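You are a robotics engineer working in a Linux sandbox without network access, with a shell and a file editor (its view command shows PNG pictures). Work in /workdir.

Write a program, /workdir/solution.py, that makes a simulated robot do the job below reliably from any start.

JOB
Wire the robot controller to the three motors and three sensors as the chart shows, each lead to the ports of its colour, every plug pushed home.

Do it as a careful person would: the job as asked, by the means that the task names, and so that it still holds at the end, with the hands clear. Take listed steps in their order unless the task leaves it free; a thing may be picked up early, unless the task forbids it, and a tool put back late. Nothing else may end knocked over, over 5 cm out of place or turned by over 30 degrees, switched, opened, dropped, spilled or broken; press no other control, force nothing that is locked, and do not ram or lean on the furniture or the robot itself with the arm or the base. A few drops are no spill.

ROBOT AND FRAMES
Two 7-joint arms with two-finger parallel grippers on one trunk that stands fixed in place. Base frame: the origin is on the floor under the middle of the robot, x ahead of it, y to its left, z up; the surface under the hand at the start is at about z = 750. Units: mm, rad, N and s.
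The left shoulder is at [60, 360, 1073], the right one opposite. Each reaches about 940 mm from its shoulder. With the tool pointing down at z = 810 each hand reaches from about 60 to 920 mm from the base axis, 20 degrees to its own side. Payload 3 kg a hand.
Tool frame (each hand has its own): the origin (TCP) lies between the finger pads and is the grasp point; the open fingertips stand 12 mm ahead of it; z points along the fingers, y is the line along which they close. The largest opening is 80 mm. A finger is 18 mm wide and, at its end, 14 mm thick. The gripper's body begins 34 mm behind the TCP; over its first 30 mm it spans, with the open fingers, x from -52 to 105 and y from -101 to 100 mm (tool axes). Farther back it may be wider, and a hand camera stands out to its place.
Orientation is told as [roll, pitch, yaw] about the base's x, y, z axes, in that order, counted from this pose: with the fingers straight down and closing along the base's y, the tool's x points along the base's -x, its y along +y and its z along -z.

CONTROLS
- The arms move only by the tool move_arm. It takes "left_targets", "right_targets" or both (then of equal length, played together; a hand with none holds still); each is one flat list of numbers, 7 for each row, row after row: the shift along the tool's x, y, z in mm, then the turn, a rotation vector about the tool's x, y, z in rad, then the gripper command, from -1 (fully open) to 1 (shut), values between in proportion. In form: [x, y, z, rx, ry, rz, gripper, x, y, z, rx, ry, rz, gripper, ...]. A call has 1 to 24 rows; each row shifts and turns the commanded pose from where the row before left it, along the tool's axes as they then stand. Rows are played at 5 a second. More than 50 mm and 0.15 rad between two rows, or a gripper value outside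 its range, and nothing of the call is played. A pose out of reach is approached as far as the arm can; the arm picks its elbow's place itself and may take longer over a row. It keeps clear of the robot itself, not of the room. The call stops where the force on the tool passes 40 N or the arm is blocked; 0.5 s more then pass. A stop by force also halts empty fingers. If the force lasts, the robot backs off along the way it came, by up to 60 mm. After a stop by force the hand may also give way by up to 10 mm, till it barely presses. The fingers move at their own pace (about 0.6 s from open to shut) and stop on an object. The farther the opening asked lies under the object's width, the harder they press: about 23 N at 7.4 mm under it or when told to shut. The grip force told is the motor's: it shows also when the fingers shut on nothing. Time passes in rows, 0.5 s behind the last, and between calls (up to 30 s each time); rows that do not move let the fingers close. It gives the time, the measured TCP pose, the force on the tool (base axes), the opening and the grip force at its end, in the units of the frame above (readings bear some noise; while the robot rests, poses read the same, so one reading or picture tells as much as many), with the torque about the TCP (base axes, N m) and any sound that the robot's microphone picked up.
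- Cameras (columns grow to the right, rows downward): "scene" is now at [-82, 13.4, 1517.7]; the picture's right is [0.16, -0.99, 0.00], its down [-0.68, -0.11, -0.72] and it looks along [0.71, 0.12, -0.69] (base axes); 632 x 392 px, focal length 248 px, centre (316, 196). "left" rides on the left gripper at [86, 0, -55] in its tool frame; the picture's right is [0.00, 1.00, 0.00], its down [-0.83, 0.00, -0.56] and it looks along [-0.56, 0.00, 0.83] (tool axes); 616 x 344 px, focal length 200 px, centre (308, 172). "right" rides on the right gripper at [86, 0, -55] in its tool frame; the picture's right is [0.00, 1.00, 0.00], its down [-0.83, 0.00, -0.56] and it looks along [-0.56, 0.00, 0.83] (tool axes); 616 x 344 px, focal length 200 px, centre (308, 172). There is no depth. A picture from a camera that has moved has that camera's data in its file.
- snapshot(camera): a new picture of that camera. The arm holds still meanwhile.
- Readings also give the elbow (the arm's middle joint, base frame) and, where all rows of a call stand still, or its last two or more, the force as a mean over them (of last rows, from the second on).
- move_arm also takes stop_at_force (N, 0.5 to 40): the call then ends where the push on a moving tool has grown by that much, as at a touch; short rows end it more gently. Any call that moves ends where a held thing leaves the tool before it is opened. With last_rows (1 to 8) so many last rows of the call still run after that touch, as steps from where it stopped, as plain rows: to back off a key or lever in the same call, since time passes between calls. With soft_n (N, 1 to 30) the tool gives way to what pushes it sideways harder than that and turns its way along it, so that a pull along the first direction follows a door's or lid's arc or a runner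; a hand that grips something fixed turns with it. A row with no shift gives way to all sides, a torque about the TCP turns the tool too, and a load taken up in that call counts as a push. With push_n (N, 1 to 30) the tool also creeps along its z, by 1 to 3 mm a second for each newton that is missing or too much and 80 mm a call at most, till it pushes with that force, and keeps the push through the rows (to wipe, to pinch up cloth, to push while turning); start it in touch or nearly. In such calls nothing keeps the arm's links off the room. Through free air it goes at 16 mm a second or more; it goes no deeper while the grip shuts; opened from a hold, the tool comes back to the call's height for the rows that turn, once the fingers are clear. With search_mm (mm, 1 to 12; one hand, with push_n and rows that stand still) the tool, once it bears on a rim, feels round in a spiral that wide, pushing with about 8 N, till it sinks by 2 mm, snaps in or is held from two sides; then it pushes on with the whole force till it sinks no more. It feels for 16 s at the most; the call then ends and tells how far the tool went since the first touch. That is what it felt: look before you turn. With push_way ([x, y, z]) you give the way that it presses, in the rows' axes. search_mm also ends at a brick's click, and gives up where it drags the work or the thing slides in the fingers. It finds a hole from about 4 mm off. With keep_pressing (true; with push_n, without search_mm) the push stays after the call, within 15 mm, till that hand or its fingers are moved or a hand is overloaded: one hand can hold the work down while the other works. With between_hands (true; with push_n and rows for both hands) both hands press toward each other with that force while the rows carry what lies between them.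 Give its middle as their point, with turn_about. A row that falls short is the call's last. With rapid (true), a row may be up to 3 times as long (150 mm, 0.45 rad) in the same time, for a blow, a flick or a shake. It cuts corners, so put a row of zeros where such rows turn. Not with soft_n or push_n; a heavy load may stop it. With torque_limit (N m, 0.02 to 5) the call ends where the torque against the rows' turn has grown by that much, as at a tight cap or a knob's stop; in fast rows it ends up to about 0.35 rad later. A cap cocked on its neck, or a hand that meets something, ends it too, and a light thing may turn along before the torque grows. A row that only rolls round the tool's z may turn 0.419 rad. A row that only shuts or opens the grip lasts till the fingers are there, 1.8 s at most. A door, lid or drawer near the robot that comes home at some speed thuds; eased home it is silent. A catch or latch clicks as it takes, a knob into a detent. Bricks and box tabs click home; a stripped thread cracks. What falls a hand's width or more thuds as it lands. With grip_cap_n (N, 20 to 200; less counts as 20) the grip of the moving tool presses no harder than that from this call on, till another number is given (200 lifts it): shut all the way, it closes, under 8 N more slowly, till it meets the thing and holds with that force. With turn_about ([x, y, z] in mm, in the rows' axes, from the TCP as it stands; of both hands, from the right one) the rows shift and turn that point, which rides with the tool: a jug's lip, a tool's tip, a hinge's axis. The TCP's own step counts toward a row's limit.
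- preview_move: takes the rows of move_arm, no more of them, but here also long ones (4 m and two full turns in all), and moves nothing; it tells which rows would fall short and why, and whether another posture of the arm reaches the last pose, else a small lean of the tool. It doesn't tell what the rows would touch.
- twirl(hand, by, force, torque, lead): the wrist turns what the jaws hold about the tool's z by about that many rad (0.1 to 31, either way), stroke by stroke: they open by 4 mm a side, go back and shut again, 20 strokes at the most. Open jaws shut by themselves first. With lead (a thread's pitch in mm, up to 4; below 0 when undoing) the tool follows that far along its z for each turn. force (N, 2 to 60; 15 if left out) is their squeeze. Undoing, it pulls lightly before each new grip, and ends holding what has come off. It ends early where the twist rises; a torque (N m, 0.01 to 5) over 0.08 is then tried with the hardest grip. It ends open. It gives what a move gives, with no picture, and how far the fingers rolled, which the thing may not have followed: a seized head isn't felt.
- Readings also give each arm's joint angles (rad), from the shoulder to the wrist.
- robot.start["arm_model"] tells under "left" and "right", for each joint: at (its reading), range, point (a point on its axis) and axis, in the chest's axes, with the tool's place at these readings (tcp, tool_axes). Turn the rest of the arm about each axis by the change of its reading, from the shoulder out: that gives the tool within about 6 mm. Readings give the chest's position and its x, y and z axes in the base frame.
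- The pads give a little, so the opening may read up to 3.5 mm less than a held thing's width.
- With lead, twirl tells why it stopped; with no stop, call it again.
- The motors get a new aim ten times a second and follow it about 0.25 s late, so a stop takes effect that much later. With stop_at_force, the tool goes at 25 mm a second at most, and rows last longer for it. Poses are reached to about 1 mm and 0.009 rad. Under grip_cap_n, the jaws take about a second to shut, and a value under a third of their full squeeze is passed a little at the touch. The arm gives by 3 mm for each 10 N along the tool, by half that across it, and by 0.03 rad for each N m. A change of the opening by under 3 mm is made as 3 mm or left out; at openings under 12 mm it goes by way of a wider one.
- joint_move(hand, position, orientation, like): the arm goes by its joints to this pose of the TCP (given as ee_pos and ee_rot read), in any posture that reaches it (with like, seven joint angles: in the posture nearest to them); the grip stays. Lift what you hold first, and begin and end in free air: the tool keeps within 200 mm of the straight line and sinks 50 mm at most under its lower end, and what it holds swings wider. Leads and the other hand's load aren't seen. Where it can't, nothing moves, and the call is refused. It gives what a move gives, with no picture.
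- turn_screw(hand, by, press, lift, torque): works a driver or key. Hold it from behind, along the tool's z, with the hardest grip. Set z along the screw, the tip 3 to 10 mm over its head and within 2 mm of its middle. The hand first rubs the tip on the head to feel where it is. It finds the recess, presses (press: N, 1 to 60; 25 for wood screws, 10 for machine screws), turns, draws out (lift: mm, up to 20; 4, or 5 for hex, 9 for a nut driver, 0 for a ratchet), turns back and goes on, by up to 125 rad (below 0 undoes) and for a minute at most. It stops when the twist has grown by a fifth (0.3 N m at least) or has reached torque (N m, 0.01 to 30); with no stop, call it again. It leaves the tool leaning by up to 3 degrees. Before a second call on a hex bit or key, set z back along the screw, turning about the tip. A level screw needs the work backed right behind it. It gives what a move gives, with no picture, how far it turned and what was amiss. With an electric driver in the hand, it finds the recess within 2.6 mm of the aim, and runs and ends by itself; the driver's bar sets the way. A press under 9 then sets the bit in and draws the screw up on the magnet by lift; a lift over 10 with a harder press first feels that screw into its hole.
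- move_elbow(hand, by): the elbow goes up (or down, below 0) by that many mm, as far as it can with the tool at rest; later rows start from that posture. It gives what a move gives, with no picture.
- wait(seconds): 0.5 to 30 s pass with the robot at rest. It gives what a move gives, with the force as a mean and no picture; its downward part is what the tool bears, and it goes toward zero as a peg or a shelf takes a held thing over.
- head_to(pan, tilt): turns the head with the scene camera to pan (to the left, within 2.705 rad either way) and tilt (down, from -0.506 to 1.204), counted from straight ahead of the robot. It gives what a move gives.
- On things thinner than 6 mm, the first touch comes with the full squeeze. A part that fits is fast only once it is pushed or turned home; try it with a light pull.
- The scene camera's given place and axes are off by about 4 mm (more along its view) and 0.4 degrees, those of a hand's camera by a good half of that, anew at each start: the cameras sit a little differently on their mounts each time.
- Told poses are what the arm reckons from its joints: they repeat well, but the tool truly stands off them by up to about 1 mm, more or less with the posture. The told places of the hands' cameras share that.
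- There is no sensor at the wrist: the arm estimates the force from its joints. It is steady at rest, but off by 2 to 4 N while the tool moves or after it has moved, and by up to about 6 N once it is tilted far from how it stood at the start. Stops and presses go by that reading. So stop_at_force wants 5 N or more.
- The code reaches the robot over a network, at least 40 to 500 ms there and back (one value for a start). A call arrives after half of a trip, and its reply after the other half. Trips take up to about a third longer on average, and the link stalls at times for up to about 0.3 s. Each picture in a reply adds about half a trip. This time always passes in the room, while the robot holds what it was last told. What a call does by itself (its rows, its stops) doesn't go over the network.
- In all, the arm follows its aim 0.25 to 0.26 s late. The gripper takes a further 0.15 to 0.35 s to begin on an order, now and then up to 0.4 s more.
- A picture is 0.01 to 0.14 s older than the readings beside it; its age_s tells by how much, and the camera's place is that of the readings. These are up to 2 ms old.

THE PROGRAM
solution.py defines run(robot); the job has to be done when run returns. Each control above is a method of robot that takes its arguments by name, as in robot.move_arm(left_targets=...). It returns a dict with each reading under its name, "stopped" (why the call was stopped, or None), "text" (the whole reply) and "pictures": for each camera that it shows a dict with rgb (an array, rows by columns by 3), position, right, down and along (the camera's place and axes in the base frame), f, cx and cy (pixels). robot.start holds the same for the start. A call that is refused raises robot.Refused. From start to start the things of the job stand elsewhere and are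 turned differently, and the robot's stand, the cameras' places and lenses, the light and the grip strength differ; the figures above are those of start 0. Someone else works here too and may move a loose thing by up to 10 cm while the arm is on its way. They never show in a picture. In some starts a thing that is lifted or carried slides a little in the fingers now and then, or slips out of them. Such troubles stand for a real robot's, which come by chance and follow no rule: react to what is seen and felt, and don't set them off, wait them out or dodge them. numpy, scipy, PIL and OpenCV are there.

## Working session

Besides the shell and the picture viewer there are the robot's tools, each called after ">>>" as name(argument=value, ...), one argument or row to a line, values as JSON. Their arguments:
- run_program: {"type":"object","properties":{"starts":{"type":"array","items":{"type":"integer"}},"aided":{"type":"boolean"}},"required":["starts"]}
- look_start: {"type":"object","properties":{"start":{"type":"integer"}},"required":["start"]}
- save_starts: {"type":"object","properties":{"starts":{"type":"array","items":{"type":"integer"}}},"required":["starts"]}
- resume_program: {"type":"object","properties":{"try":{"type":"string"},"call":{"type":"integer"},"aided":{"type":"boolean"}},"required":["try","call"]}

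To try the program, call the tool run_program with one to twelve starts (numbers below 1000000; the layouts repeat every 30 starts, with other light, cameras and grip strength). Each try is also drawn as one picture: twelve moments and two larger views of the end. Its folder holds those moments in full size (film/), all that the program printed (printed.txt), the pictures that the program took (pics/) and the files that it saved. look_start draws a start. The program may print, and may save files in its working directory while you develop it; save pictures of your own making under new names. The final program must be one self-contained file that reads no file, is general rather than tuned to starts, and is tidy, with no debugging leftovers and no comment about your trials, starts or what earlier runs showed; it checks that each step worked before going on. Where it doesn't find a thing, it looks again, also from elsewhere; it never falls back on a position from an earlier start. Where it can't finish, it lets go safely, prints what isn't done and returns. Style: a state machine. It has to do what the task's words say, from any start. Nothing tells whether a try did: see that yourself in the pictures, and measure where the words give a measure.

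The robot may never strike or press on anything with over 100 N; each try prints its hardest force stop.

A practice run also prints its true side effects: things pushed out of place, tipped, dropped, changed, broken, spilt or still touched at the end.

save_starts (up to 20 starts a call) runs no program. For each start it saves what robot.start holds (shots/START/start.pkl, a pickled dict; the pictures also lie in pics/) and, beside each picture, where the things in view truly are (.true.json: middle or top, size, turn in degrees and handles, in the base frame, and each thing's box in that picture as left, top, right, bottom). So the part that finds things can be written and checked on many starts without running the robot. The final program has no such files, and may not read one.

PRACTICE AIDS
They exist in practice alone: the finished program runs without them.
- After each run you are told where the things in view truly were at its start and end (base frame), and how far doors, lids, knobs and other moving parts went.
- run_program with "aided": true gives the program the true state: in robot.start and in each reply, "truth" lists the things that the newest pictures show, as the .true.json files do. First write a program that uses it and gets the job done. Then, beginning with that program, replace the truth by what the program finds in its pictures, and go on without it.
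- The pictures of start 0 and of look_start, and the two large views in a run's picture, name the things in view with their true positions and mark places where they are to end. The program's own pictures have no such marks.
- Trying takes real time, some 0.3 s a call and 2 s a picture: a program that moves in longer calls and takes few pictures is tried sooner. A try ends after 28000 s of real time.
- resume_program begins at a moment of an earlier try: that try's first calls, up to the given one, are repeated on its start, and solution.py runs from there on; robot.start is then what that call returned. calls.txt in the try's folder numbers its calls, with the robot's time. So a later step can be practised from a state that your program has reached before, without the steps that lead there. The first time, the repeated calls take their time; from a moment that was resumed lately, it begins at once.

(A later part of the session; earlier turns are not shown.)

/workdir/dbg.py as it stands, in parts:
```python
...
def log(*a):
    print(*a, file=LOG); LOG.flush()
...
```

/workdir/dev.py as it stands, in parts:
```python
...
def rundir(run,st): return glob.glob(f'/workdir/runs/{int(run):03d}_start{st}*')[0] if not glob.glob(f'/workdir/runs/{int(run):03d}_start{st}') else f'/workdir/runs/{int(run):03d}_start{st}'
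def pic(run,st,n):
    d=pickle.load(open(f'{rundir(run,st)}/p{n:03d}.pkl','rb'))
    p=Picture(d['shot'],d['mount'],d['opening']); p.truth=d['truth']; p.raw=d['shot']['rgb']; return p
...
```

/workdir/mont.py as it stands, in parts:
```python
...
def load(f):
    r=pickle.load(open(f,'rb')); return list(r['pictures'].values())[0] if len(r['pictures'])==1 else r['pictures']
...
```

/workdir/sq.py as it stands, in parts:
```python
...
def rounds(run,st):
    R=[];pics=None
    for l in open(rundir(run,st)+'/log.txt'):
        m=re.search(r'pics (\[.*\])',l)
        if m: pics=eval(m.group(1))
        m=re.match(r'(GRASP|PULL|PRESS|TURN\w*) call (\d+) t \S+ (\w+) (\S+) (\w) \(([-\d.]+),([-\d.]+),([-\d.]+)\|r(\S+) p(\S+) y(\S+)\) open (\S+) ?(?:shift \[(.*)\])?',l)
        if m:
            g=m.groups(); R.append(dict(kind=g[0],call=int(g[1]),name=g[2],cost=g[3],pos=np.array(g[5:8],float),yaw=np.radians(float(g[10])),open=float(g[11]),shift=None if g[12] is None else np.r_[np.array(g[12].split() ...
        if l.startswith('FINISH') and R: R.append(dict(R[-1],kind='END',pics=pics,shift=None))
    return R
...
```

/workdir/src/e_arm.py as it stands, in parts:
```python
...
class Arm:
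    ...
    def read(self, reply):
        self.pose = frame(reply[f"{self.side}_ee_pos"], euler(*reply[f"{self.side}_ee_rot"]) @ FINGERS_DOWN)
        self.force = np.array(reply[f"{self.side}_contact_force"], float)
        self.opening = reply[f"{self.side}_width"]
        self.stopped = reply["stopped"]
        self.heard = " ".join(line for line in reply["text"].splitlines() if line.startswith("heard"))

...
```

View /workdir/v/a.png

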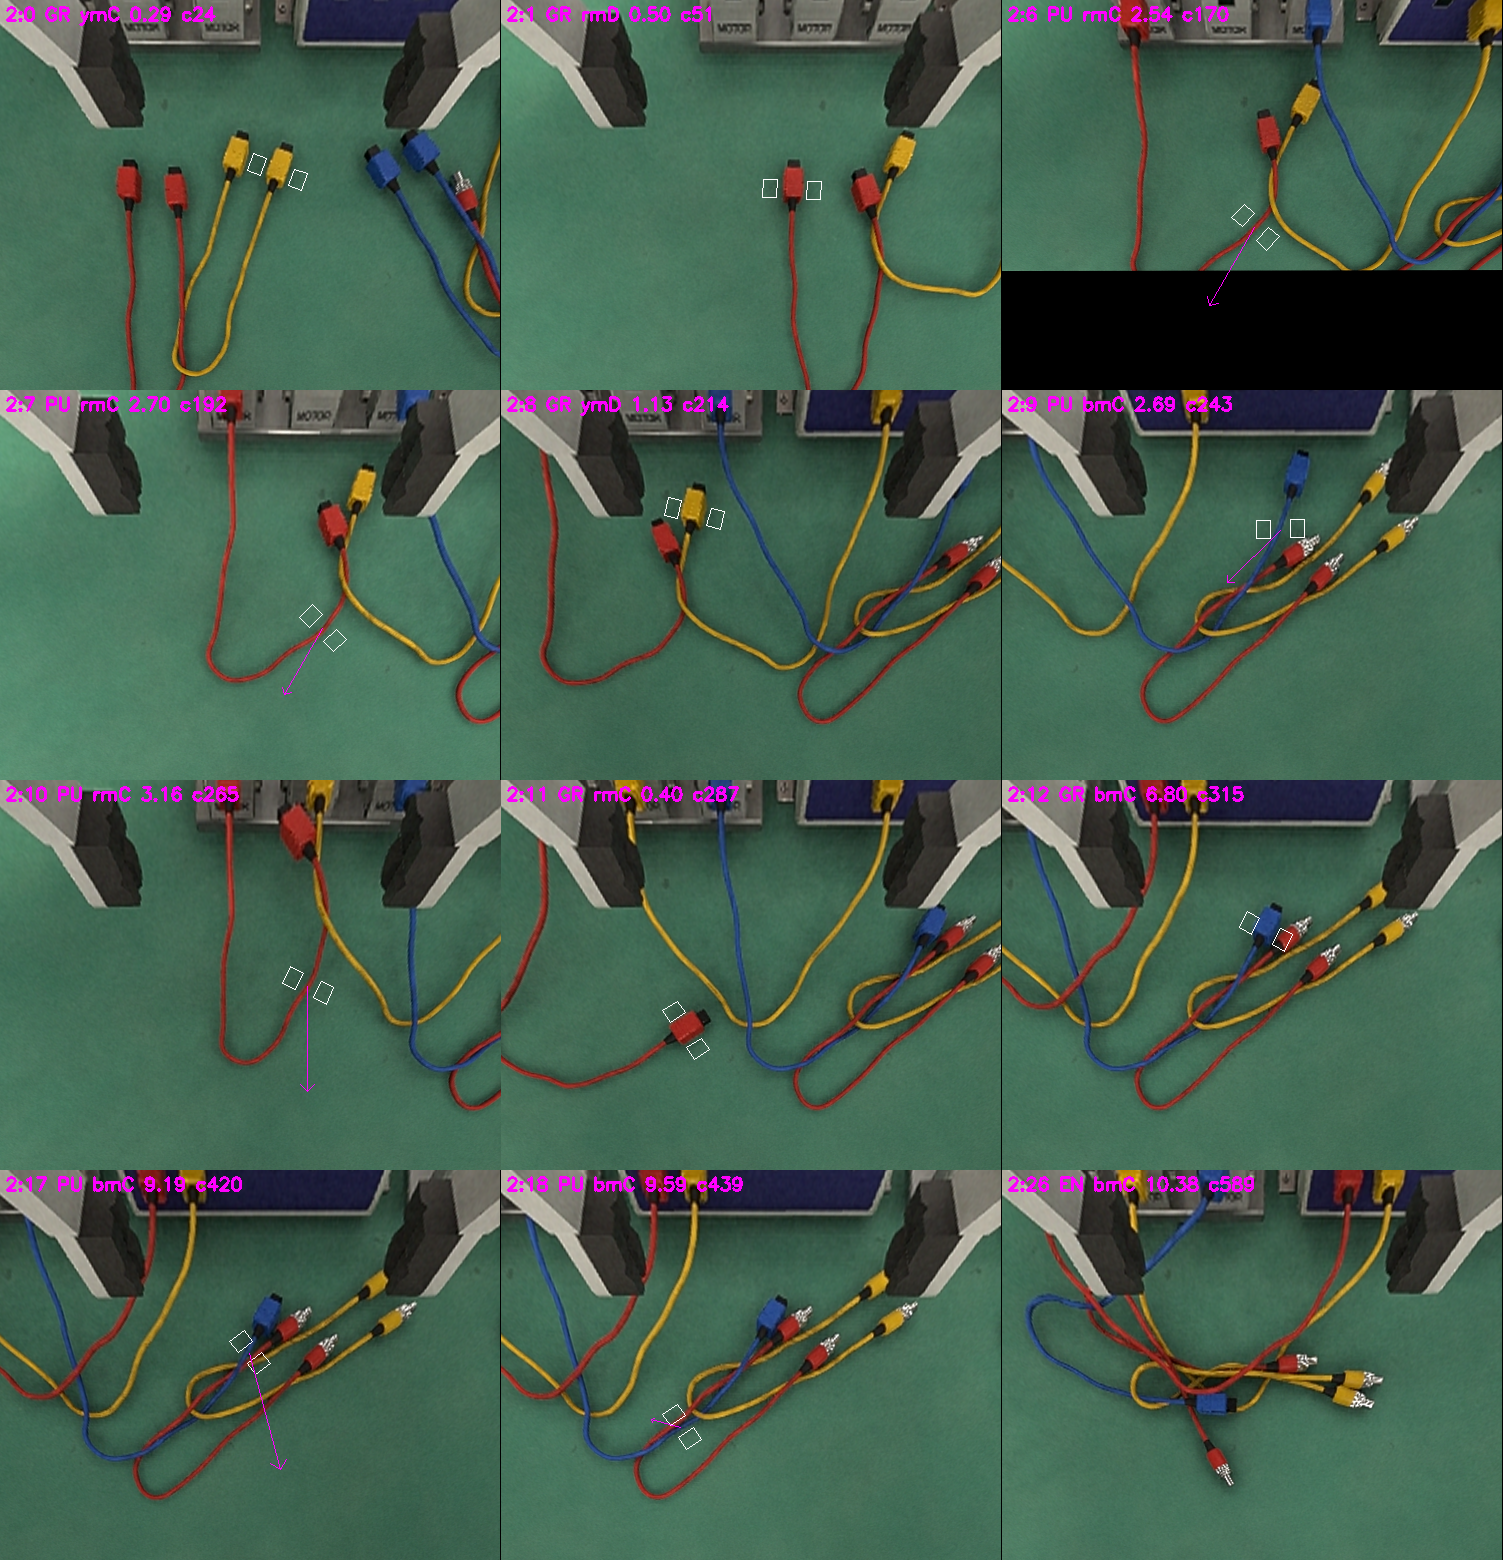

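```bash
cd /workdir && cat > t10.py <<'EOF'
from sq import *
C={'r':'red','y':'yellow','b':'blue'};K={'m':'motor','s':'sensor'}
def tr(run,st,n,name):
    d=pickle.load(open(f'{rundir(run,st)}/p{n:03d}.pkl','rb'))['truth']; t=d['things'] if isinstance(d,dict) else d
    return [np.r_[x['centre'],(x.get('yaw',-90)+90+180)%360-180] for x in t if x['name']==name and x['centre'][2]<790]
run=sys.argv[1]
for st in sys.argv[2:]:
    R=rounds(run,st); L=open(rundir(run,st)+'/log.txt').read()
    for k,r in enumerate(R[:-1]):
        if r['kind']!='PULL': continue
        name=f"{C[r['name'][0]]} {K[r['name'][1]]} plug"
        seg=L[L.index(f"PULL call {r['call']} "):]; seg=seg[:seg.index('LET_GO')]
        done='r 10 ->' in seg
        def first(ns):
            for n in ns:
                a=tr(run,st,n,name)
                if a: return a,n
            return [],0
        a,_=first(r['pics'][::-1]); b,n1=first(R[k+1]['pics']); c,n2=first(R[k+1]['pics'][::-1])
        if not(a and b): print(st,k,r['name'],done,'no truth'); continue
        i=np.argmin([np.linalg.norm(x[:2]-r['pos'][:2]) for x in a]); i=min(i,len(b)-1,len(c)-1)
        print(st,k,r['name'],'done' if done else 'MISS',len(a),'s',int(np.linalg.norm(a[i][:2]-r['pos'][:2])),'plan',r['shift'][:2].round(),'got',(b[i]-a[i]),'creep',(c[i]-b[i])[:2],n2-n1)
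EOF
python t10.py 14 0 1 2 4 5 12 2>&1 | cut -c1-140
```

```text
0 6 ymC done 1 s 104 plan [-12.  44.] got [-41.   9.   0. -38.] creep [0. 0.] 6
0 7 ymC done 1 s 85 plan [-27. 101.] got [-94.  98.   0. -53.] creep [0. 0.] 6
0 13 ysD MISS 1 s 43 plan [-64. -64.] got [3. 7. 0. 5.] creep [0. 0.] 6
0 14 rsD done 1 s 121 plan [-65. -38.] got [-76. -83.   0. -41.] creep [0. 0.] 6
0 16 bsC True no truth
0 17 bsC False no truth
0 18 bsC True no truth
0 19 bsC True no truth
0 20 bsC False no truth
0 21 bsC True no truth
0 22 bsC True no truth
0 23 bsC False no truth
0 24 bsC False no truth
0 25 bsC False no truth
1 4 ymC done 1 s 49 plan [-52.  30.] got [-82.  -1.   0. -58.] creep [0. 0.] 6
1 6 rmC done 1 s 50 plan [-52.  30.] got [-74. -13.   0. -51.] creep [0. 0.] 6
1 11 rsC done 1 s 49 plan [-53. -53.] got [-53. -53.   0.   2.] creep [0. 0.] 6
1 13 ysC done 1 s 51 plan [-42. -42.] got [-40. -11.   0.  24.] creep [0. 0.] 6
1 15 bsC False no truth
1 16 bsC True no truth
2 3 rmC done 1 s 82 plan [ 8. 29.] got [ 19.  12.   0. -16.] creep [0. 0.] 6
2 4 rmC MISS 1 s 80 plan [15. 26.] got [27. -7.  0.  5.] creep [0. 0.] 6
2 5 rmC done 1 s 84 plan [ 0. 30.] got [11. 14.  0. -6.] creep [0. 0.] 6
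2 6 rmC done 1 s 90 plan [-78.  45.] got [-1. 15.  0.  9.] creep [0. 0.] 6
2 7 rmC done 1 s 100 plan [-65.  38.] got [-16.   5.   0.   2.] creep [0. 0.] 6
2 9 bmC done 1 s 52 plan [-53.  53.] got [-60.  29.   1. -11.] creep [0. 0.] 6
2 10 rmC True no truth
2 17 bmC MISS 1 s 36 plan [-116.  -31.] got [-2. -2.  0. -3.] creep [0. 0.] 6
2 18 bmC done 1 s 136 plan [ 8. 29.] got [-1. 18.  0. -9.] creep [0. 0.] 6
2 19 bmC done 1 s 48 plan [-116.  -31.] got [-138.  -41.    1.  -51.] creep [0. 0.] 6
2 25 bmC done 1 s 204 plan [64. 64.] got [ 55. 243.   4.  -5.] creep [0. 0.] 8
4 5 bmC MISS 1 s 62 plan [-32.  32.] got [0. 0. 0. 0.] creep [0. 0.] 6
4 6 bmC done 1 s 80 plan [-32.  32.] got [-36.  28.   0.  -5.] creep [0. 0.] 6
4 10 bsD True no truth
4 13 rsD done 2 s 49 plan [-72. -19.] got [-62. -44.   0. -23.] creep [0. 0.] 6
4 16 ysC MISS 1 s 90 plan [-145.  -39.] got [  8. -14.   0.  -8.] creep [0. 0.] 6
4 17 ysC done 1 s 158 plan [-21. -21.] got [-21.   0.   0.   8.] creep [0. 0.] 6
4 18 ysC done 1 s 56 plan [-91.  52.] got [-50.  30.   1.  -8.] creep [0. 0.] 6
4 19 ysC MISS 1 s 125 plan [-32.  32.] got [0. 0. 0. 0.] creep [0. 0.] 6
4 20 ysC MISS 1 s 125 plan [-32.  32.] got [1. 0. 0. 1.] creep [0. 0.] 6
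4 21 ysC MISS 1 s 125 plan [-32.  32.] got [0. 1. 0. 0.] creep [0. 0.] 6
4 22 ysC MISS 1 s 137 plan [-22.  39.] got [1. 0. 0. 1.] creep [0. 0.] 6
4 23 ysC MISS 1 s 138 plan [-22.  39.] got [1. 0. 0. 1.] creep [0. 0.] 6
4 24 ysC MISS 1 s 138 plan [-22.  39.] got [2. 0. 0. 2.] creep [0. 0.] 6
4 25 ysC MISS 1 s 126 plan [-30.  52.] got [2. 0. 0. 1.] creep [0. 0.] 6
5 4 bmD done 1 s 73 plan [-74. -74.] got [-88. -38.   0.  18.] creep [0. 0.] 6
5 6 rmD done 1 s 79 plan [-65. -38.] got [-62. -38.   0.   3.] creep [0. 0.] 6
5 10 bsD True no truth
5 11 rsC MISS 1 s 49 plan [-26. -15.] got [-1.  1.  0.  1.] creep [0. 0.] 6
5 12 rsC done 1 s 62 plan [-32. -32.] got [-30. -22.   0.   9.] creep [0. 0.] 6
5 16 rsC MISS 1 s 123 plan [-64. -64.] got [0. 6. 0. 0.] creep [0. 0.] 6
5 17 rsC done 1 s 91 plan [-130.   35.] got [-14.   1.   0. -54.] creep [0. 0.] 6
5 18 bsC False no truth
5 19 bsC True no truth
5 20 bsC True no truth
5 21 bsC False no truth
5 22 bsC True no truth
5 24 rsC done 1 s 50 plan [-30. -52.] got [  2. -31.   0.  -7.] creep [0. 0.] 6
5 25 rsC done 1 s 50 plan [-21. -21.] got [ 0. -7.  0. -1.] creep [0. 0.] 6
12 2 bmD done 1 s 49 plan [-72.  19.] got [-37.  74.   0.  66.] creep [0. 0.] 6
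12 4 rmC done 1 s 50 plan [-101.  -27.] got [-74. -80.   0. -43.] creep [0. 0.] 6
12 6 ymD MISS 2 s 127 plan [  -0. -150.] got [1. 0. 0. 0.] creep [0. 0.] 6
12 7 ymD done 2 s 145 plan [  -0. -150.] got [-42. -79.   0.  25.] creep [0. 0.] 6
12 8 ymC MISS 2 s 89 plan [ 45. -78.] got [-1. 24. -1. -7.] creep [0. 0.] 6
12 9 ymC done 2 s 102 plan [ 45. -78.] got [-12. -82.   1.  45.] creep [0. 0.] 6
12 10 ymC done 2 s 53 plan [75.  0.] got [50. 21.  0.  0.] creep [0. 0.] 6
12 11 ymC MISS 2 s 108 plan [ 12. -44.] got [-2.  1.  0. -2.] creep [0. 0.] 6
12 12 ymC done 2 s 69 plan [ -0. -45.] got [ 19. -32.   0. -16.] creep [0. 0.] 6
12 14 ymD done 2 s 48 plan [117.  68.] got [131.  80.   4. -28.] creep [0. 0.] 6
12 15 ymD done 2 s 48 plan [-21.  21.] got [-19.  22.   1.  -2.] creep [0. 0.] 6
12 16 ymC done 2 s 49 plan [-21.  21.] got [-25.  17.   1. 267.] creep [0. 0.] 6
12 18 ymC done 1 s 49 plan [ 35. 130.] got [  25.  164.    0. -156.] creep [0. 0.] 6
12 19 ymC done 1 s 47 plan [39. 22.] got [ 9. 28.  0. 19.] creep [0. 0.] 6
12 20 ymC done 1 s 47 plan [45.  0.] got [-30. -59.   0.  16.] creep [0. 0.] 6
12 21 ymC done 1 s 48 plan [12. 44.] got [ 32.  72.   0. -28.] creep [0. 0.] 7
12 22 ymC done 1 s 53 plan [45.  0.] got [ 45.  -9.   8. -52.] creep [0. 0.] 6
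```

```bash
cd /workdir && for s in 0 1 2 4 5 12; do awk -v s=$s '/^PULL/{p=1; n=0; printf "\n%s %s %s %s %s:", s,$3,$6,$9" "$10" "$11,"o"$13} /^LET_GO/{p=0} p&&/^     [lr] /{n++; l=$0; if (l ~ /r 8 ->/ || l ~ /2r  ->/) { match(l,/,[0-9.]+\|/); z=substr(l,RSTART+1,RLENGTH-2); match(l,/w [0-9.]+/); w=substr(l,RSTART+2,RLENGTH-2); printf " [%s w%s%s]", z, w, (l ~ /stopped/ ? (l ~ /limit/ ? " LIMIT" : " STOP") : "") } }' runs/014_start$s/log.txt; done | sed 's/\[78[345][.0-9]* w[0-9.]*\]//' | grep "STOP\|LIMIT\|w0" | cut -c1-150; python sq.py 14:12:4-15 
```

```text
0 196 ymC (591.8,349.7,762.8|r0 p-4 y-57) o20: [816.5 w20.3]  [762.6 w20.3] [762.8 w4.4 LIMIT] [766.1 w3.8]
0 395 ysD (712.1,-105.3,762.8|r0 p-4 y20) o20:  [763.4 w19.9] [763.5 w11.6 LIMIT]
0 468 bsC (647.3,-120.5,762.8|r-0 p-4 y53) o20:  [763.4 w19.6] [763.4 w3.4 LIMIT] [766.3 w3.4]
1 438 bsC (686.0,-211.2,762.8|r0 p-4 y20) o20:  [762.8 w19.5] [763.2 w14.1 LIMIT]
2 128 rmC (584.6,280.7,762.8|r0 p-4 y-46) o20:  [766.9 w19.9 STOP] [766.9 w0.0]
2 420 bmC (657.6,60.2,763.5|r0 p-14 y-52) o14: [817.1 w13.4]  [772.5 w13.4 STOP]
2 461 bmC (650.0,89.7,762.8|r0 p-4 y-64) o14:  [762.7 w13.9] [762.9 w4.0] [771.1 w4.0 STOP]
4 311 bsD (708.6,-250.5,762.8|r-0 p-4 y-40) o20:  [762.6 w19.8] [762.6 w3.2] [777.2 w3.2 STOP]
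4 473 ysC (650.1,-134.1,762.8|r0 p-4 y13) o14:  [766.1 w14.3 STOP] [766.8 w0.0]
4 515 ysC (666.1,-128.7,762.8|r-0 p-4 y35) o14:  [767.1 w14.3 STOP] [767.2 w3.5] [771.1 w3.2]
4 637 ysC (587.3,-179.0,762.8|r0 p-4 y64) o20:  [762.8 w20.5] [763.0 w7.4 LIMIT]
5 352 rsC (662.5,-39.2,762.8|r0 p-4 y42) o20:  [762.8 w20.6] [762.9 w7.8 LIMIT]
5 487 rsC (676.0,-36.5,762.8|r0 p-4 y-5) o14:  [770.9 w13.7 STOP]
5 533 bsC (685.9,-1.3,762.8|r-0 p-4 y4) o20:  [763.1 w19.5] [763.3 w13.7 LIMIT]
5 603 bsC (720.5,-21.4,762.8|r0 p-4 y-0) o20:  [763.0 w20.4] [763.8 w8.2 LIMIT]
12 201 ymD (497.6,-5.6,762.8|r-0 p-4 y73) o20:  [762.7 w20.2] [762.7 w5.0 LIMIT] [766.1 w2.8]
12 244 ymC (490.4,-78.6,762.8|r0 p-4 y-65) o14:  [766.7 w14.0 STOP] [766.5 w3.2] [769.9 w3.2]
```

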